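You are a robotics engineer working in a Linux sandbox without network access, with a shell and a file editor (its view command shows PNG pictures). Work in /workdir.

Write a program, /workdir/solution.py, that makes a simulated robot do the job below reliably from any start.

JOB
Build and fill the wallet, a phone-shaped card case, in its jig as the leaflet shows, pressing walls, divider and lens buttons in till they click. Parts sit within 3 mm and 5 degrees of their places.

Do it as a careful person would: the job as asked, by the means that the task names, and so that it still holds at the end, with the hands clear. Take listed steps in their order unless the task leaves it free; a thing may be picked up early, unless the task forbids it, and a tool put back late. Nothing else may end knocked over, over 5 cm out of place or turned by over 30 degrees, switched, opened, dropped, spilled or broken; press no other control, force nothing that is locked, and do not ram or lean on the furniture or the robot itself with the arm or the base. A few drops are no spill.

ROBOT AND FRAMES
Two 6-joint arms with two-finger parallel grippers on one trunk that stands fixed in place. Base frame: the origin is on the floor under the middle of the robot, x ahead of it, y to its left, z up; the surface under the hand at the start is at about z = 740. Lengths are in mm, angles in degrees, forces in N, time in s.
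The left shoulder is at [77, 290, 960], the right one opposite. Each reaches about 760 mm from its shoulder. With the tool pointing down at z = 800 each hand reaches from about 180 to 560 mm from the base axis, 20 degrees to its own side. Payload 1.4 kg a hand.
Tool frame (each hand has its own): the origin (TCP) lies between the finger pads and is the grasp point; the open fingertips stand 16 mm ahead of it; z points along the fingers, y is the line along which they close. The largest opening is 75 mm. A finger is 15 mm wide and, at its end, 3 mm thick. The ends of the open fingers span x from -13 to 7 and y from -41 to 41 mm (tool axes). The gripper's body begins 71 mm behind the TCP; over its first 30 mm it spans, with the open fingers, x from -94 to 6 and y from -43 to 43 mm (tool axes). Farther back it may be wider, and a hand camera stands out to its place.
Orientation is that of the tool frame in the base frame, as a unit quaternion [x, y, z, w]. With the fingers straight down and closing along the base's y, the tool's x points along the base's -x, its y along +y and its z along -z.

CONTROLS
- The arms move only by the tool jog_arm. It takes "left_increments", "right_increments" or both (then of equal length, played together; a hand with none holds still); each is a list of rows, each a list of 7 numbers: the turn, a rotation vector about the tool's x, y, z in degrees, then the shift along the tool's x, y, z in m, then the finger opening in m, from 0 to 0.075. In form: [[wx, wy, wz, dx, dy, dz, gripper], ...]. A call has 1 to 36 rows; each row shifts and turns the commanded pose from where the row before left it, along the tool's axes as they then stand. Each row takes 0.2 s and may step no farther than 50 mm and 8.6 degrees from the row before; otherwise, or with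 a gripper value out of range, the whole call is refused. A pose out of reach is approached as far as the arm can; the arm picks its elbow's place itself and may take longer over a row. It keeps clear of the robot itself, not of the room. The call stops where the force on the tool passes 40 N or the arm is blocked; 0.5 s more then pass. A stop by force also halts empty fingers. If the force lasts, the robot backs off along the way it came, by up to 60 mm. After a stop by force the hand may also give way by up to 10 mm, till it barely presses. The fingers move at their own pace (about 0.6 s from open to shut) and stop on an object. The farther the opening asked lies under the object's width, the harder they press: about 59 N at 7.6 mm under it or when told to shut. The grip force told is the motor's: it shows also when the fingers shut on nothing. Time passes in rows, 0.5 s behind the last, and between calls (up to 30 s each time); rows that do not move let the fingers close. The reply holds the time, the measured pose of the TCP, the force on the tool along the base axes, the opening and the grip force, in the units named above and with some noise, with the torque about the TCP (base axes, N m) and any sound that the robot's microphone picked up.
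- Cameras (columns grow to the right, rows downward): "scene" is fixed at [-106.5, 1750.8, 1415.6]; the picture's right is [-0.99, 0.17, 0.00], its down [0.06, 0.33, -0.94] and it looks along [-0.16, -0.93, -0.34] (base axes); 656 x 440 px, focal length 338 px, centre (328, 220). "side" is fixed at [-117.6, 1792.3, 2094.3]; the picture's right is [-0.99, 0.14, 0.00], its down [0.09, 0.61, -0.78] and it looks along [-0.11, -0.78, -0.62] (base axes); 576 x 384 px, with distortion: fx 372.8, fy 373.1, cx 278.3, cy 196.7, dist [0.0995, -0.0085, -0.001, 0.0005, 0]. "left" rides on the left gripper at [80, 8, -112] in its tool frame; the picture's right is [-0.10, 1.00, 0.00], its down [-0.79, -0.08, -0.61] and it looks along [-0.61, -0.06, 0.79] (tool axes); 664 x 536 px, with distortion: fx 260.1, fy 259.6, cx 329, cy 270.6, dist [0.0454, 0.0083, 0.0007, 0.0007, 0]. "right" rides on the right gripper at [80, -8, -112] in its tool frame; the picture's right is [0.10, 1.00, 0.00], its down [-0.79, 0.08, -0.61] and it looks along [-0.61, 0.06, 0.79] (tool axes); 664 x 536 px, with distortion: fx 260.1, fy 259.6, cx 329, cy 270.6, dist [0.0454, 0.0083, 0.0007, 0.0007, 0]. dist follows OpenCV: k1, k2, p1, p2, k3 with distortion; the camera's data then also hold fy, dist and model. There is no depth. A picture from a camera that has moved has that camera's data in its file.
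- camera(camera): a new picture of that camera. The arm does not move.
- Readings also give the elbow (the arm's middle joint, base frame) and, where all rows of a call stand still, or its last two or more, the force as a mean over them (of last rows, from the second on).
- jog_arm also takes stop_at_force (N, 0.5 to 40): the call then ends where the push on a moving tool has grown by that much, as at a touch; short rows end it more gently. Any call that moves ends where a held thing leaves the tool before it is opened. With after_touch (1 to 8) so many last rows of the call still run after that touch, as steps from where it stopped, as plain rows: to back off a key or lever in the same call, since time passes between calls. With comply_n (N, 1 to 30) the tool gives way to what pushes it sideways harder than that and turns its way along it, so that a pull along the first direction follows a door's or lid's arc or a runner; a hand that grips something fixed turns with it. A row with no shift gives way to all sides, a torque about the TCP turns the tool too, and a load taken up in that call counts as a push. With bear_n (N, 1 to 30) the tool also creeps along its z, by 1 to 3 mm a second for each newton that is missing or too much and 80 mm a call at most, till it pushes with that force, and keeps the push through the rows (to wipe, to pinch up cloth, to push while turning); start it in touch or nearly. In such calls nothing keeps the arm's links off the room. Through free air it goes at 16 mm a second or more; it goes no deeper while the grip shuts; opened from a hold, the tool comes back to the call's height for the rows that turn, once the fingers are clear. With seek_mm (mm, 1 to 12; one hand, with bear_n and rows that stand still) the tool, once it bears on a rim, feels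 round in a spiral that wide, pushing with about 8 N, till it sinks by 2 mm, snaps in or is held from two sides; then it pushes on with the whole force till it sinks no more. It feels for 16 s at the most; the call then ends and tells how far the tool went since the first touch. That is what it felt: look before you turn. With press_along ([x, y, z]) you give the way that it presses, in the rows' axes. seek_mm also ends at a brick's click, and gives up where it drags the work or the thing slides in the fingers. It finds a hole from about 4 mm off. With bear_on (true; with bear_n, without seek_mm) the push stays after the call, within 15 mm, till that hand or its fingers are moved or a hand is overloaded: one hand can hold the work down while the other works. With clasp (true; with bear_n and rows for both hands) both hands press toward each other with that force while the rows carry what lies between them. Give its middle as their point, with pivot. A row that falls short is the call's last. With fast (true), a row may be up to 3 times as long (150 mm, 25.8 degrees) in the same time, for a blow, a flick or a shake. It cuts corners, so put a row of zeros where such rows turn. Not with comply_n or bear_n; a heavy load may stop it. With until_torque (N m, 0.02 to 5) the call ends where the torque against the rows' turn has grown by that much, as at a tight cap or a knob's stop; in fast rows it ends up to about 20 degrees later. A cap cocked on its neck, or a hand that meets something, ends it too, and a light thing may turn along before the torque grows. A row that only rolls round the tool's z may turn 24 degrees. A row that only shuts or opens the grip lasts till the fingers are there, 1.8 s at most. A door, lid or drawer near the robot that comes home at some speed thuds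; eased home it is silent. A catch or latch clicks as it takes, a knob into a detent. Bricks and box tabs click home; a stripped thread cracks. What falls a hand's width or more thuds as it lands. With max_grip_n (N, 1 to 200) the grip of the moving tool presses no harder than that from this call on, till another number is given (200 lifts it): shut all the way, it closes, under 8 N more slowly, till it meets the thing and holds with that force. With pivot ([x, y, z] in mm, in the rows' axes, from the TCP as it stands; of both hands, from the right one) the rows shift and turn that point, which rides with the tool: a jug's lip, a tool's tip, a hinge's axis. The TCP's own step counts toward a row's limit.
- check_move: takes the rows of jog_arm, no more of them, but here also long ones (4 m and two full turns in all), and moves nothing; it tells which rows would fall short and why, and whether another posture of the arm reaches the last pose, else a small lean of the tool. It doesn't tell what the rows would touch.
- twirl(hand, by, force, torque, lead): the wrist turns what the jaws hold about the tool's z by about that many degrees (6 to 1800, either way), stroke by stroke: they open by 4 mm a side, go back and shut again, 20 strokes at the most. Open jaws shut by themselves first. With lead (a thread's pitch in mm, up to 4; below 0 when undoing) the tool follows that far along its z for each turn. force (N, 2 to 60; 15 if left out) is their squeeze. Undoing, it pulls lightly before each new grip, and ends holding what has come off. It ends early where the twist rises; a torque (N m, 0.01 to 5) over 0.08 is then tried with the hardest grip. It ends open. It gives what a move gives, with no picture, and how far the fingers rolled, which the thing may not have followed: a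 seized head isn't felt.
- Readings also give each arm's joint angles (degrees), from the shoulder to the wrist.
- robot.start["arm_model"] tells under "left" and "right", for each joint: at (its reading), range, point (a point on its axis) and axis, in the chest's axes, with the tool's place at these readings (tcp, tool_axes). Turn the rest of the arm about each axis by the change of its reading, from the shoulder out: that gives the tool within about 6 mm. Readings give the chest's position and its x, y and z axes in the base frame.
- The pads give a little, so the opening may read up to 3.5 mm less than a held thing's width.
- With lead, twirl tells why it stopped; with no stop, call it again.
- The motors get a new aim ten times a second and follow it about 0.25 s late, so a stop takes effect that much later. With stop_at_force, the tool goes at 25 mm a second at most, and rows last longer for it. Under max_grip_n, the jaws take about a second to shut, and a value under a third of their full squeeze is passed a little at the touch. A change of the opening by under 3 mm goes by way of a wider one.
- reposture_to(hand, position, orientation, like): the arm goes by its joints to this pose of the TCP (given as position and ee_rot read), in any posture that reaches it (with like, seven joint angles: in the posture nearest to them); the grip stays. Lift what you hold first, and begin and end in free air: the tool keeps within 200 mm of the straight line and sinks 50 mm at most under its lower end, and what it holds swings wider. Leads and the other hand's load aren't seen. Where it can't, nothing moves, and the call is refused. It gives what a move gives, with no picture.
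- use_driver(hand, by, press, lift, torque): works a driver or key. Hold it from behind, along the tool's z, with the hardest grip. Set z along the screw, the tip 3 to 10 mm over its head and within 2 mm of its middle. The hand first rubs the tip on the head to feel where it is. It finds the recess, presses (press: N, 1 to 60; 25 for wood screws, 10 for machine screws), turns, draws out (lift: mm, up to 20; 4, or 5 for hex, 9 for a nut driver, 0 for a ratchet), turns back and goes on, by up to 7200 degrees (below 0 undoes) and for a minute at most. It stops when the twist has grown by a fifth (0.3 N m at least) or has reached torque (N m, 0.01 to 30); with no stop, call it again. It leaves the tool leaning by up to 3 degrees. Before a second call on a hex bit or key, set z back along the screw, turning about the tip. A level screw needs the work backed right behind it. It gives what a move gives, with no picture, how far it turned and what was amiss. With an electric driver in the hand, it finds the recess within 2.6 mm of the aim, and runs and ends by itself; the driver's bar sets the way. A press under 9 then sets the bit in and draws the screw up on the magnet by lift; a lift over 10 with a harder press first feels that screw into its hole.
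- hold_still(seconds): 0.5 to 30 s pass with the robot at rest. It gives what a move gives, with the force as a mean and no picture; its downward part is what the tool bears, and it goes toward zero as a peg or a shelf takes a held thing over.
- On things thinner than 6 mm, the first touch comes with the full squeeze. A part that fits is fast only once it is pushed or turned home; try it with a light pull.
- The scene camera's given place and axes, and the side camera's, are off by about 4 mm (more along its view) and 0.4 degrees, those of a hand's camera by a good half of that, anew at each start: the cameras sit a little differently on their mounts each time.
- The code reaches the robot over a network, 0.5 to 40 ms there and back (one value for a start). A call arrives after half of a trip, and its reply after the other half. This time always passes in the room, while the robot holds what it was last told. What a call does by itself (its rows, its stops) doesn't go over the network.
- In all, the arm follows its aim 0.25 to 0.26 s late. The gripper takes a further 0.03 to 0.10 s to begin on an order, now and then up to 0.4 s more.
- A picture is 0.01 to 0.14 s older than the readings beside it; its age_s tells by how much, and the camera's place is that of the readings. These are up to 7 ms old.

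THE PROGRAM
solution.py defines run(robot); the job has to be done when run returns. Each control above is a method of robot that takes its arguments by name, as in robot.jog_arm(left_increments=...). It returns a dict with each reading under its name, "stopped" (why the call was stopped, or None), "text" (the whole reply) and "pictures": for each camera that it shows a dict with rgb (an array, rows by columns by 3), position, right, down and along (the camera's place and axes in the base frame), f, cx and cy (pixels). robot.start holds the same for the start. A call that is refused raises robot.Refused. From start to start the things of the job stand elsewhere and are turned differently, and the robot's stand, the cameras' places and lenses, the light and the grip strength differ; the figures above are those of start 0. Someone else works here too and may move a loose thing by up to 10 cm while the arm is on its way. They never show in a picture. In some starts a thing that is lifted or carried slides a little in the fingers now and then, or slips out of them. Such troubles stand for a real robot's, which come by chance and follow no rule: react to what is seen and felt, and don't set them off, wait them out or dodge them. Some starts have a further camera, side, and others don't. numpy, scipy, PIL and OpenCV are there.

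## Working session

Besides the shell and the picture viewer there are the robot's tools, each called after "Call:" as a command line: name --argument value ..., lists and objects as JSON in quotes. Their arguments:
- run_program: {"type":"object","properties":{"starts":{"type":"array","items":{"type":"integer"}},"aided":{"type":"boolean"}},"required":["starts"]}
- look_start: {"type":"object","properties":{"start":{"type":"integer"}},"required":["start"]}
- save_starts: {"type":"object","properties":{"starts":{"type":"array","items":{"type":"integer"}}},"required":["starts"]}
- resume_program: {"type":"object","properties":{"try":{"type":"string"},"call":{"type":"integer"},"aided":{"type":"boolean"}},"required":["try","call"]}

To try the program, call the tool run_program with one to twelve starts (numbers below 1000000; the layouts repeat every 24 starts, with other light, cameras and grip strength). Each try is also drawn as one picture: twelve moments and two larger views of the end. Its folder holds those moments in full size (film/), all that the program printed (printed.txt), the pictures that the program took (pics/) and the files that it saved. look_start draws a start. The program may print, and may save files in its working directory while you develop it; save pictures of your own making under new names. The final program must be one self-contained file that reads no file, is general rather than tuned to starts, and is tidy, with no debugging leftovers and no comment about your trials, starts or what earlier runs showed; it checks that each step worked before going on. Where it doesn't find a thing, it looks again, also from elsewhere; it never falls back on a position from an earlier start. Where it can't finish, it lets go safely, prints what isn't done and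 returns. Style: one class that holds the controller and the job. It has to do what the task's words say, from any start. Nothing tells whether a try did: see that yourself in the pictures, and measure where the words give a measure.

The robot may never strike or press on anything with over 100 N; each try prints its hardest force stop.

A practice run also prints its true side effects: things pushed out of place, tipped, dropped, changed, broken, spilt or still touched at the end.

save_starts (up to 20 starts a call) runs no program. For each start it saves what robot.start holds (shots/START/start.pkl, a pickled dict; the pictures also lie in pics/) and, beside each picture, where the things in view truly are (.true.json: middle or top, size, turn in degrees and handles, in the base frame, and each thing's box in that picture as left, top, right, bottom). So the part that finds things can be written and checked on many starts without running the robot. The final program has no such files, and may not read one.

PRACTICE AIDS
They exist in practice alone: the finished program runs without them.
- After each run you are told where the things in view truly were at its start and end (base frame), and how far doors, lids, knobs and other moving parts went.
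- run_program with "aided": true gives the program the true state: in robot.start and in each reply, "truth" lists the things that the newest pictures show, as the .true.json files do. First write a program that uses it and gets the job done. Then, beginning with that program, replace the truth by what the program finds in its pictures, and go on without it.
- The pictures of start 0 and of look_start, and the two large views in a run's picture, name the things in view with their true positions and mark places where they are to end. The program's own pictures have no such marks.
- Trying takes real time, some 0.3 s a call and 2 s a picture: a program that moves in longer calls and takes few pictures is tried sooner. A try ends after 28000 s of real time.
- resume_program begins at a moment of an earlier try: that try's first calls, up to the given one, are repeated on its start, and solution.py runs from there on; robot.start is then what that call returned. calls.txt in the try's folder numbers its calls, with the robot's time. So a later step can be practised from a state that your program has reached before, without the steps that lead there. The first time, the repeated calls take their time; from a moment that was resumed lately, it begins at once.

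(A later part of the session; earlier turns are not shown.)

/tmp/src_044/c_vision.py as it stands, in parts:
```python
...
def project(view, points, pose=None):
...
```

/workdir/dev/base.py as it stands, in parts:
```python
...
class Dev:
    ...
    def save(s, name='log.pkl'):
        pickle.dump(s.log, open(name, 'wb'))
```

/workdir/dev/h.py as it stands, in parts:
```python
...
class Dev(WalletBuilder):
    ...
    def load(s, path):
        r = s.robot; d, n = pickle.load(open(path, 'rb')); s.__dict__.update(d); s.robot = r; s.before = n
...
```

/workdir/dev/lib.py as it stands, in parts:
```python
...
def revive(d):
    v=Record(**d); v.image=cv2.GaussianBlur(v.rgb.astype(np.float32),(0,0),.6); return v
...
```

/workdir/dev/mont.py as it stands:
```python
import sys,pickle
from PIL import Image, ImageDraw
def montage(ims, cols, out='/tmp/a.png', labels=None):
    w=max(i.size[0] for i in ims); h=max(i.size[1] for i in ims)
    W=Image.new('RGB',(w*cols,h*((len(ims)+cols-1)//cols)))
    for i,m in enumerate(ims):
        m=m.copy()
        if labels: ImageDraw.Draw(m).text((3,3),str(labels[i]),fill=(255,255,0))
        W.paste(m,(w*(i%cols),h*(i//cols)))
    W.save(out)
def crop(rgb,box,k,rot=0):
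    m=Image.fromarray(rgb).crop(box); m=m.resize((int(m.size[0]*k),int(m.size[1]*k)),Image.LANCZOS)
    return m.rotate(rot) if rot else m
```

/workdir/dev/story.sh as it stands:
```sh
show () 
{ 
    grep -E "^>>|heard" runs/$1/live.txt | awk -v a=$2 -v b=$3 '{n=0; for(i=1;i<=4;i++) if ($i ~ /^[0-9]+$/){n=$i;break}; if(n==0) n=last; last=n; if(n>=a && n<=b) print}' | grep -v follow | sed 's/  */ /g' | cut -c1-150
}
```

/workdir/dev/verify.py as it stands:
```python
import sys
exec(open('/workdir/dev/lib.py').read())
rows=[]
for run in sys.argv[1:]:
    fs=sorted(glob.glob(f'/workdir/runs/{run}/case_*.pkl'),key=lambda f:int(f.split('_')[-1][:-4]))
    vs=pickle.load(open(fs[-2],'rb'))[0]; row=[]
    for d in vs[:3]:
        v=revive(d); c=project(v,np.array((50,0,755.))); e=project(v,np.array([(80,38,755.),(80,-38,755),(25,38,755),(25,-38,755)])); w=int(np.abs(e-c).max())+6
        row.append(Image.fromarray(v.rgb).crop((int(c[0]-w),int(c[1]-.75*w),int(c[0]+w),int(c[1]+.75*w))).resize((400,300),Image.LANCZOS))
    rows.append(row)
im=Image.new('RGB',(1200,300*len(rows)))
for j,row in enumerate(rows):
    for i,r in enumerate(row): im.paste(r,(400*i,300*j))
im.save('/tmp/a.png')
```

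```bash
cd /workdir; sort -k2 -n /tmp/mem.txt | head -1; cat > dev/brief.py <<'E'
import sys,re,glob
for d in sorted(glob.glob('/workdir/runs/%s*'%sys.argv[1])):
    out=[]; last=0; ev=[]
    for l in open(d+'/live.txt'):
        w=l.split()
        if 'heard' in l:
            ev.append(l[l.index('heard')+7:].strip().replace('snap','S').replace('pop','p').replace(', ','+'))
        elif not l.startswith('>>'): continue
        elif w[1] in('DONE','FAILED'):
            name=re.sub(r' clock.*','',' '.join(w[3:])); name=''.join(x[0] for x in name.split()) if ' ' in name else name[:3]
            s=' '.join(ev); s=re.sub(r'(\b\w+)( \1\b){2,}',lambda m:'%s*%d'%(m.group(1),len(m.group(0).split())),s)
            out.append('%s%s:%d(%s)'%('!!' if w[1]=='FAILED' else '',name,int(w[2])-last,s)); last=int(w[2]); ev=[]
        elif w[1]=='took' and w[3]=='False': ev.append('miss')
        elif w[1]=='PRESS': ev.append('_'+w[3][0]+(w[4][:2] if len(w)>4 else ''))
        elif w[1] in('TUCK','RUB','LOSE','PARK','ASIDE','HANDOVER','REVIEW'): ev.append(w[1].lower()[:4])
        elif w[1]=='at': ev.append('at')
    print(d.split('/')[-1][4:],' '.join(out),'END',' '.join(ev))
E
python3 dev/brief.py 045; python3 dev/verify.py 045_start{100,107,133,96,97,116,117,112}; python3 - <<'E'
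from PIL import Image
im=Image.open('/tmp/a.png'); c=Image.new('RGB',(1600,1200))
for j in range(8): c.paste(im.crop((0,300*j,800,300*j+300)),(800*(j//4),300*(j%4)))
c.resize((1400,1050),Image.LANCZOS).save('/tmp/a.png')
E
```

```text
17:59 1497 11.64
start100 ins:98(park at) rs:43() gs:41() ep:47() div:27(S stops so far: 1 p stops so far: 1) div:84(_d _d miss hand S stops so far: 1 p stops so far: 1) flw:51(_d S stops so far: 1 S stops so far: 1) nlw:32(S stops so far: 1) gew:34(S stops so far: 1) wew:62(park S stops so far: 1) yc:27() pc:29() cov:109(revi _gen _nlo _flo _d _wen tuck at) fl:30(S stops so far: 1 p stops so far: 1) nl:41(_wen S stops so far: 1 S stops so far: 1) END revi _nle p stops so far: 1 _wen S stops so far: 1 _fle _gen _nlo _flo _d _wen _nle _fle p stops so far: 1 _wen S stops so far: 1 _gen _nlo _flo _d _wen _nle p stops so far: 1 _wen S stops so far: 1 _fle p stops so far: 1 _wen S stops so far: 1 _gen _nlo _flo _d _wen
start107 ins:69(at) rs:37() gs:33() ep:45() div:27(S p) flw:66(_d S hand at S) nlw:116(lose miss hand thud stopped in row 8 (right hand): the held thing left the tool; the commanded pose is now the measured one lose hand at S) gew:34(S) wew:35(S) yc:29() pc:34() cov:100(revi _gen _nlo _flo _d _wen at) fl:29(p+S) nl:101(_wen S park rub park S) END revi _nle p _wen S _fle _gen _nlo _flo _d _wen _nle _fle _gen _nlo _flo _d _wen
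start112 ins:66(at) rs:40() gs:39() ep:36() div:29(S p) flw:86(_d S lose miss hand S) nlw:35(at S) gew:36(at S) wew:32(S) yc:27() pc:29() cov:105(revi _gen _nlo _flo _d _wen tuck at) fl:36(at S) nl:32(S) END revi
start116 ins:93(park at) rs:36() gs:70(tuck) ep:32() div:28(S p) flw:62(_d S hand S) nlw:53(hand S) gew:42(at S) wew:44(lose S) yc:37() pc:27() cov:111(revi _gen _nlo _flo _d _wen p at _wen S) fl:29(S) nl:31(S+p S) END revi _nle _fle _gen _nlo _flo _d _wen
start117 ins:85(at at) rs:31() gs:59(tuck) ep:55(tuck) div:53(hand at S p) flw:59(_d S miss S) nlw:108(at*5 S) gew:43(at S) wew:79(park at at S p) yc:37(_wen S) pc:31() rs:504(revi _gen _nlo _flo _d _wen tuck*15 p S tuck tuck p tuck*4) gs:54(_wen S tuck tuck) cov:92(revi _gen _nlo _flo _d _wen at) fl:35(S+p) nl:44(_wen S p+S) END _wen S revi _nle _fle p S _gen _nlo _flo _d _wen _nle _fle _gen _nlo _flo _d _wen
start133 ins:259(at*12 asid park at) rs:58(tuck) gs:51(tuck) ep:51() div:34(S p) flw:82(_d S park hand S) nlw:36(S) gew:30(S) wew:59(park S) yc:29() pc:29() cov:102(revi _gen _nlo _flo _d _wen p at _wen S) fl:28(S) nl:79(at p at*3 S) END _wen _d _flo _nlo _gen _fle _nle S revi _nle _fle _gen _nlo _flo _d _wen
start96 ins:101(park at) rs:66(tuck tuck) gs:35() ep:40() div:34(at S p) flw:42(_d S at S) nlw:34(S) gew:36(at S) wew:64(park S) yc:35() pc:36() cov:123(revi _gen _nlo _flo _d _wen at p at _wen S) fl:49(lose miss S p) nl:56(_wen S p at at S p) END _wen S _d _flo _nlo _gen _fle _nle S revi _nle p _wen S _fle p _wen S _gen _nlo _flo _d _wen _nle _fle _gen _nlo _flo _d _wen
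start97 ins:88(park at) rs:35() gs:49(tuck) ep:36() div:32(S p) flw:62(_d S hand S) nlw:68(miss at S) gew:60(park S) wew:63(park S) yc:27() pc:26() cov:90(revi _gen _nlo _flo _d _wen at) fl:36(p+S) nl:33(_wen S S+p) END _wen S revi _nle p _wen S _fle _gen _nlo _flo _d _wen _nle _fle _gen _nlo _flo _d _wen
```

View /tmp/a.png

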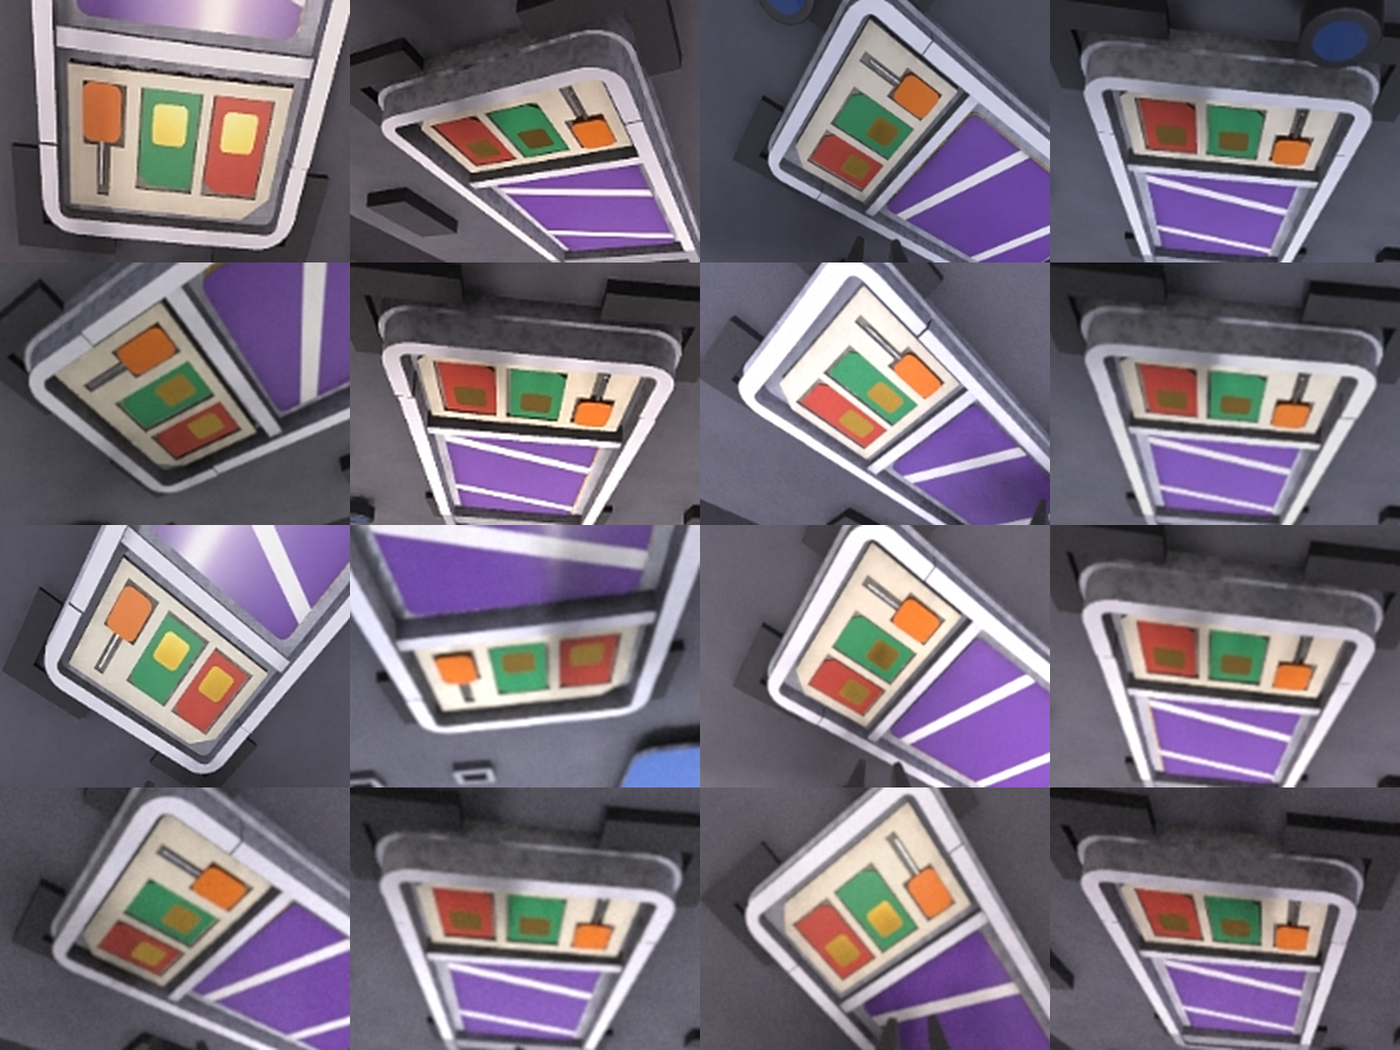

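```bash
cd /workdir; . dev/story.sh; grep -E "^>> (sight|TUCK|TAKE|took|DONE|REVIEW|hover|LOSE)|heard" runs/045_start117/live.txt | sed 's/  */ /g; s/>> //; s/jog.*heard//; s/clock.*//' | awk '/DONE.*purple/{on=1} /DONE.*cover/{exit} on || (NR<22 && /sight|TUCK|DONE/)' | cut -c1-62 | paste - - | column -t -s$'\t' | cut -c1-130; grep -n "stopped\|stops so" runs/045_start100/live.txt | head -1 | cut -c1-330
```

```text
8:10 jog l 79  tip [-373.57 -388.14 1014.38] F [ 0.8  0.7 -0.9] gap 60.2 0.1 stopped in row 32 (left hand): the arm was blocked (arm near the robot's body); the commanded pose is now the measured one left hand out of reach, approached as far as the arm can: row 32 (row 32: the arm would meet the robot's body; short by 27.0 mm anbash: column: command not found
```

```bash
cd /workdir; grep -E "^>> (sight|TUCK|TAKE|took|DONE|REVIEW|hover|LOSE)|heard" runs/045_start117/live.txt | sed 's/  */ /g; s/>> //; s/jog.*heard//; s/clock.*//' | awk '/DONE.*purple/{on=1} /DONE.*cover/{exit} on || (NR<26 && /sight|TUCK|DONE/)' | python3 -c "
import sys,re
print('; '.join(re.sub(r'-?\d+\.\d+',lambda m:'%.1f'%float(m.group()),l.strip())[:70] for l in sys.stdin))"; head -24 runs/045_start100/live.txt | cut -c1-110; grep -c "stopped in\|short by" runs/04[45]*/live.txt | tr '\n' ' '
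```

```text
sight 85 [ 0.2 -0.3 0.4 0.1 1.1 -0.1]; DONE 85 insert; sight 116 [-0.1 -0.7 0.4 -1.0 -0.2 0.0]; DONE 116 red sim; sight 161 [-0.6 -0.4 1. -0.0 1.8 -1.1]; TUCK 161 0; sight 175 [ 0.5 -0.5 0.3 -1.2 -1.0 -0.8]; DONE 175 green sim; sight 214 [0. 1.6 0.5 8.4 0.2 0.8]; TUCK 214 1; sight 230 [ 0.1 -0.6 -0.1 -0.7 0.7 0.6 ]; DONE 230 eject pin; DONE 640 purple card; REVIEW 640; sight 686 [ 4.8 0.4 0.8 -0.5 -5.6 0.1 ]; TUCK 686 0; sight 706 [ 2.9 0.6 0.7 -1.5 0.0 1.2]; TUCK 706 0; sight 721 [ 2.4 0.6 0.8 -0.8 -2.9 -0.1]; TUCK 721 0; sight 739 [ 2.1 0.6 0.7 -1.0 -3.0 0.1]; TUCK 739 0; sight 757 [ 2.1 0.6 0.8 -0.8 -2.9 0.2]; TUCK 757 0; sight 774 [ 2.1 0.6 0.7 -1.1 -3.0 0.2 ]; TUCK 774 1; sight 793 [ 2.0 -0.7 0.8 0.2 -3.2 0.0]; TUCK 793 0; sight 815 [ 1.9 -0.7 0.4 0.2 -0.5 -0.1]; sight 821 [ 2.1 0.6 0.7 -1.0 -2.9 -0.2]; TUCK 821 0; sight 839 [ 2.0 0.5 0.6 -0.5 -3.6 -0.5]; TUCK 839 0; sight 858 [ 2.0 0.5 0.6 -0.5 -3.3 -0.3]; TUCK 858 0; sight 874 [ 2.0 0.6 0.6 -0.4 -3.6 -0.4 ]; TUCK 874 0; sight 899 [ 2.0 0.5 0.6 -0.6 -3.5 -0.5]; TUCK 899 0; sight 916 [ 2.0 0.6 0.6 -0.5 -3.7 -0.5]; TUCK 916 1; sight 933 [ 1.9 -0.7 0.7 -0.1 -4.2 0.1]; TUCK 933 0; sight 955 [ 1.9 -0.6 0.8 -0.4 -3.8 0.2 ]; sight 961 [ 0.1 -0.6 -0.1 -3.0 -0.0 0.4]; sight 973 [ 1.2 5.3 1.4 1.2 -0.2 -0.9]; TUCK 973 1; 978 : pop; 984 : snap; sight 994 [ 1.2 5.2 1.5 0.7 -0.4 -0.6]; TUCK 994 1; sight 1015 [ 1.2 5.2 1.5 0.6 -0.4 -0.7]; TUCK 1015 1; 1020 : pop; sight 1033 [ 1.2 5.2 1.5 0.7 -0.4 -0.6]; TUCK 1033 1; sight 1048 [1.3 4.9 1.4 0.8 0. 0.1]; TUCK 1048 1; sight 1063 [ 1.3 4.9 1.4 1.0 -0. 0.5]; TUCK 1063 1; sight 1083 [1.3 4.9 1.4 0.9 0.2 0.3]; TUCK 1083 1; sight 1104 [ 1.3 4.8 1.4 0.7 -0.2 -0.1]; TAKE 1108 red sim right cost 21.2 open 35 31 grip [0. 0. 0.1] tilt 15; took 1120 True gap 24.1 [ 0.7 -0.1 -0.5 -0.0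 -0.5 0.1]; hover 1126 1136 True [ 0.1 0.2 3.3 0.0 0.1 -0.1]; sight 1144 [ 0.2 0.7 -0.1 0.6 0.3 0.5]; DONE 1144 red sim; 1149 : snap; sight 1163 [ 1.4 0.2 0.5 -0.4 -2.8 1.4]; TUCK 1163 0; sight 1181 [ 1.2 -0.0 0.7 -0.5 -4.0 1. ]; TUCK 1181 0; sight 1198 [ 0.7 -0.3 -0.1 -0.7 0.9 -0.3]; DONE 1198 green sim; REVIEW 1198; sight 1250 [ 0.4 0.7 -0.2 0.7 0.5 0.4]; sight 1256 [ 0.7 -0.3 0.3 0.1 -1.1 -0.7]; sight 1262 [ 0.7 0.2 -0.1 -1.5 -1.9 -1.6]; TAKE 1262 cover right cost 5.1 open 39 35 grip [56. 0. 5.5] tilt 15; took 1272 True gap 24.9 [-0.8 0.0 -0.9 -0.0 0.1 -0.1]; sight 1290 [-0.1 -0.2 -0.4 -0.0 -0.1 -0.1]
2 jog r 8  tip [ 341.19 -200.87  948.56] F [ 2.2 -0.4  0.5] gap 74.9 0.1 
4 jog l 14  tip [-67.83 -12.19 966.88] F [-3.4  2.1 -2.2] gap 9.9 0.0 
5 look l trust 0.83 innov [93.51 30.09 -3.41 -1.81  5.63  0.  ]
6 jog l 15  tip [-439.17 -256.71  949.5 ] F [0.8 0.8 0.8] gap 9.9 0.0 
7 jog r 15  tip [-16.52 -94.03 968.33] F [-2.7 -2.2 -1.3] gap 10.2 0.0 
8 look r trust 0.86 innov [ -5.77 -22.23   1.85   3.07   1.33  -0.27]
9 jog r 15  tip [ 248.74 -296.47  948.39] F [2.5 0.1 0.5] gap 10.2 0.2 
10 jog l 79  tip [-373.57 -388.14 1014.38] F [ 0.8  0.7 -0.9] gap 60.2 0.1 stopped in row 32 (left hand): the 
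11 look l trust 0.75 innov [ 6.39 -3.91 -2.07  0.02  0.11 -0.09]
12 jog l 1  tip [-366.55 -388.42 1013.1 ] F [-0.3  0.1  0.1] gap 9.3 0.0  stops so far: 1
13 look l trust 0.76 innov [ 0.56 -1.03 -1.07 -0.13 -0.12  0.02]
>> calib 13 0.9558823529411765 [-1.49  0.66 -1.27 -0.07 -0.11  0.2 ]
15 jog l 11  tip [-426.16 -261.98  945.57] F [-1.4 -0.9 -1.2] gap 9.3 0.0  stops so far: 1
16 jog r 16  tip [ -8.29 -12.59 788.35] F [-2.2 -1.4  0.5] gap 59.8 0.0  stops so far: 1
17 look r trust 0.86 innov [ 1.93 -1.26 -0.09  0.07  0.1   0.15]
18 jog r 1  tip [ -6.56 -13.83 787.64] F [-1.6 -1.2  0.8] gap 10.2 0.0  stops so far: 1
19 look r trust 0.86 innov [ 2.67 -0.27 -0.86 -0.11 -0.02 -0.15]
>> calib 19 1.0 [-0.19  2.81 -0.73  0.   -0.09 -0.04]
20 jog r 16  tip [ 255.05 -292.72  947.99] F [2.2 0.2 1.2] gap 10.2 0.1  stops so far: 1
21 jog l 18  tip [-125.79  -82.31  886.58] F [-3.   1.4 -1. ] gap 9.3 0.0  stops so far: 1
22 look l trust 0.87 innov [-2.67  5.14 -1.09 -0.24  0.36  0.18]
23 jog l 11  tip [-320.75 -104.34  887.6 ] F [2.9 1.1 0.6] gap 9.3 0.1  stops so far: 1
24 look l trust 0.87 innov [ 1.91  0.83 -0.63 -0.09 -0.25  0.09]
25 jog l 8  tip [-332.42  -39.44  858.9 ] F [-2.6 -1.  -0.2] gap 9.3 0.0  stops so far: 1
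runs/044_start105/live.txt:0 runs/044_start108/live.txt:0 runs/044_start111/live.txt:1 runs/044_start119/live.txt:0 runs/045_start100/live.txt:1 runs/045_start107/live.txt:1 runs/045_start112/live.txt:0 runs/045_start116/live.txt:1 runs/045_start117/live.txt:0 runs/045_start133/live.txt:0 runs/045_start96/live.txt:2 runs/045_start97/live.txt:0 
```

```bash
cd /workdir; cat > /tmp/cases.py <<'E'
import sys
exec(open('/workdir/dev/lib.py').read())
run=sys.argv[1]; fs=sorted(glob.glob(f'/workdir/runs/{run}/case_*.pkl'),key=lambda f:int(f.split('_')[-1][:-4])); ns=[int(f.split('_')[-1][:-4]) for f in fs]; print(ns)
idx=eval(sys.argv[2]); im=Image.new('RGB',(1400,262*len(idx)))
from PIL import ImageDraw
for j,i in enumerate(idx):
    vs=pickle.load(open(fs[i],'rb'))[0]
    for k,d in enumerate(vs[:3]):
        v=revive(d); c=project(v,np.array((53,8,756.))); w=52
        im.paste(Image.fromarray(v.rgb).crop((int(c[0]-w),int(c[1]-.56*w),int(c[0]+w),int(c[1]+.56*w))).resize((466,262),Image.LANCZOS),(466*k,262*j))
    ImageDraw.Draw(im).text((3,262*j+3),str(ns[i]),fill='yellow')
im.save('/tmp/a.png')
E
python3 /tmp/cases.py 045_start117 "[4,5,10,-2]"
```

```text
[116, 161, 175, 214, 230, 686, 706, 721, 739, 757, 774, 793, 815, 821, 839, 858, 874, 899, 916, 933, 955, 961, 973, 994, 1015, 1033, 1048, 1063, 1083, 1104, 1144, 1163, 1181, 1198, 1250, 1256, 1262]
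```

View /tmp/a.png

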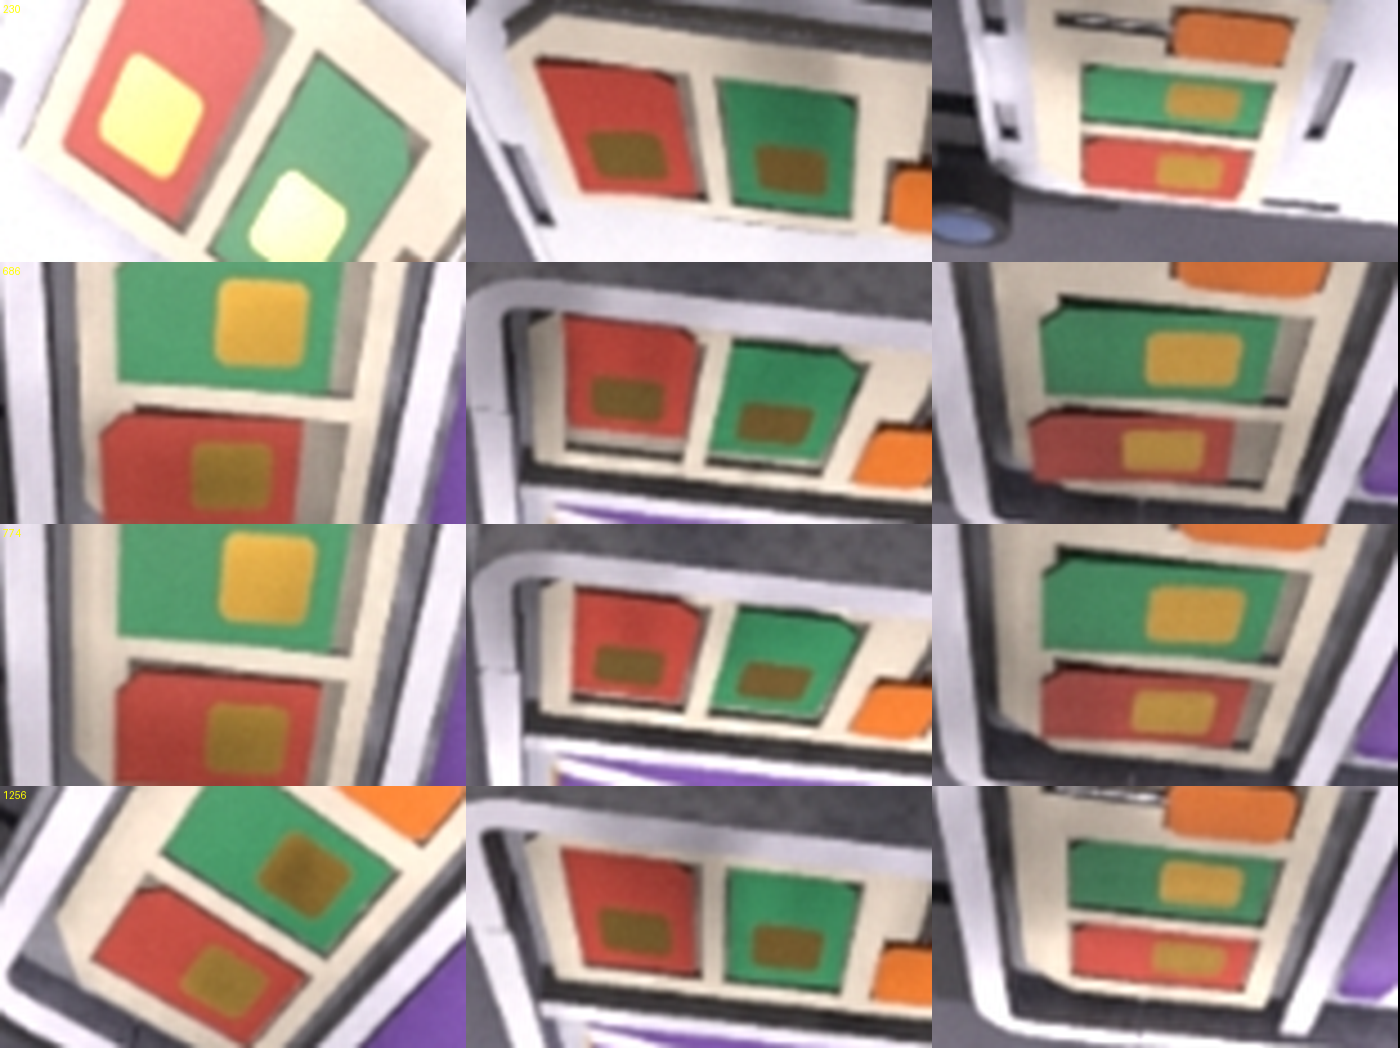

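```bash
cd /workdir; . dev/story.sh; grep -h "stopped in\|short by" runs/044_start111/live.txt runs/045_start{107,116,96}/live.txt | sed 's/  */ /g' | cut -c1-260; echo; grep ">> find" runs/045_start133/live.txt | head -7 | cut -c1-90; grep ">> find.*divider" runs/045_start133/live.txt | cut -c1-90; echo; grep -E "look" runs/045_start116/live.txt | tr -d '[]' | awk '$1>30 && ($7*$7+$8*$8>36){print}' | head -5; show 045_start116 415 445 | cut -c1-120
```

```text
409 jog r 14 tip [185.27 19.41 797.97] F [ 0.4 1.3 -0.9] gap 41.2 0.1 stopped in row 7 (right hand): the held thing left the tool; the commanded pose is now the measured one stopped in row 7 (right hand): the held thing left the tool; the commanded pose is now
309 jog r 19 tip [ 69.72 -74.03 802.26] F [-1.4 -1.7 0.8] gap 0.3 0.0 stopped in row 8 (right hand): the held thing left the tool; the commanded pose is now the measured one heard: thud stopped in row 8 (right hand): the held thing left the tool; the commanded
15 jog r 75 tip [ 327.73 -386.74 949.58] F [-0.2 1.6 0.1] gap 60.1 0.0 right hand out of reach, approached as far as the arm can: row 33 (row 33: the arm would meet the robot's body; short by 18.0 mm and 0.0 degrees)
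15 jog r 71 tip [ 299.39 -381.55 917.25] F [-0.2 -0.4 0. ] gap 59.5 0.0 right hand out of reach, approached as far as the arm can: row 34 (row 34: the arm would meet the robot's body; short by 12.0 mm and 0.0 degrees)
20 jog r 81 tip [ 296.77 -365.7 1019.67] F [-0.7 -1.5 -2.5] gap 59.5 0.1 right hand out of reach, approached as far as the arm can: row 6 (row 6: joint 4 at its end (1 is at the shoulder); short by 7.0 mm and 0.0 degrees)

>> find 36 grey end wall 8 0.93/0.67 lean 7 [-227.   38.  756.] 
>> find 36 white end wall 8 0.89/0.62 lean 6 [-338. -135.  744.] 
>> find 36 far long wall 8 0.94/0.78 lean 98 [-224.  145.  762.] 
>> find 36 near long wall 8 0.57/0.79 lean 1 [-54.  27. 758.] 
>> find 36 divider 8 0.34/0.85 lean 6 [-33.  19. 759.] 
>> find 36 far lens 8 0.88/0.73 lean 20 [ -13. -189.  747.] 
>> find 36 near lens 8 0.86/0.75 lean 0 [ -80. -164.  746.] 
>> find 36 divider 8 0.34/0.85 lean 6 [-33.  19. 759.] 
>> find 197 divider 8 0.50/0.77 lean 1 [ 52. -17. 755.] 
>> find 208 divider 2 0.60/0.92 lean 0 [ 52. -17. 755.] 
>> find 424 divider 2 0.91/0.91 lean 2 [-127.    0.  753.] 

53 look r trust 0.72 innov  0.16  9.02 -1.14 -0.23  0.19  0.35
55 look r trust 0.69 innov -5.29 15.2  -2.18  0.59 -0.17  0.56
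>> DONE 416 grey end wall clock 770.7
>> find 421 white end wall 2 0.23/0.39 lean 6 [ 123. -206. 744.] 
>> LOSE 421 white end wall
>> find 427 white end wall 2 0.78/0.66 lean 6 [ 158. -167. 744.] 
>> find 431 white end wall 2 0.83/0.68 lean 6 [ 157. -167. 744.] 
>> TAKE 431 white end wall right cost 9.5 open 17 13 grip [-8. 0. 4.] tilt 15 
>> measure 441 True changed [ 0.7 0.06 -0.02 -0.11 0.1 0.21]
>> took 441 True gap 3.2 [-1.69 0.06 0.29 -0.11 0.44 0.21]
```

```bash
cd /workdir; wc -l src/*.py; cat dev/mk.sh; cat dev/ed.py
```

```text
   184 src/a_geom.py
   111 src/b_parts.py
   198 src/c_vision.py
   159 src/c_wsearch.py
   136 src/d_arm.py
   146 src/d_grasp.py
   372 src/e_ctrl.py
   131 src/f_find.py
   166 src/f_plan.py
   508 src/g_job.py
  2111 total
#!/bin/bash
# usage: dev/mk.sh [experiment.py]
cd /workdir
if [ -n "$1" ]; then cat src/*.py dev/h.py "$@" > solution.py; else cat src/*.py > solution.py; fi
python3 -m py_compile solution.py && wc -l solution.py
import sys
def sub(f, a, b, n=1):
    p='/workdir/'+f; s=open(p).read()
    assert s.count(a)>=1, ('missing', f, a[:60])
    assert n is None or s.count(a)==n, ('count', s.count(a), f, a[:60])
    open(p,'w').write(s.replace(a,b))
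def method(f, name, new):
    """replace a def (function or method) by name"""
    import re
    p='/workdir/'+f; L=open(p).read().split('\n')
    i=[k for k,l in enumerate(L) if re.match(r'\s*def '+name+r'\(',l)]; assert len(i)==1,(name,i); i=i[0]
    ind=len(L[i])-len(L[i].lstrip()); j=i+1
    while j<len(L) and (not L[j].strip() or len(L[j])-len(L[j].lstrip())>ind): j+=1
    while not L[j-1].strip(): j-=1
    new=new.strip('\n').split('\n') if new.strip() else []
    if not new:
        while j<len(L)-1 and not L[j].strip(): j+=1
    L[i:j]=new; open(p,'w').write('\n'.join(L))
[18:00] runs go >=4 in parallel (39 min for 4). secure() presses over divider too; run 045 = unaided [100,107,133,96,97,116,117,112]; dev/verify.py RUNS -> /tmp/a.png shows sims before cover
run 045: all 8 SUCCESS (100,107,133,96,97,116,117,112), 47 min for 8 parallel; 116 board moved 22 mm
```

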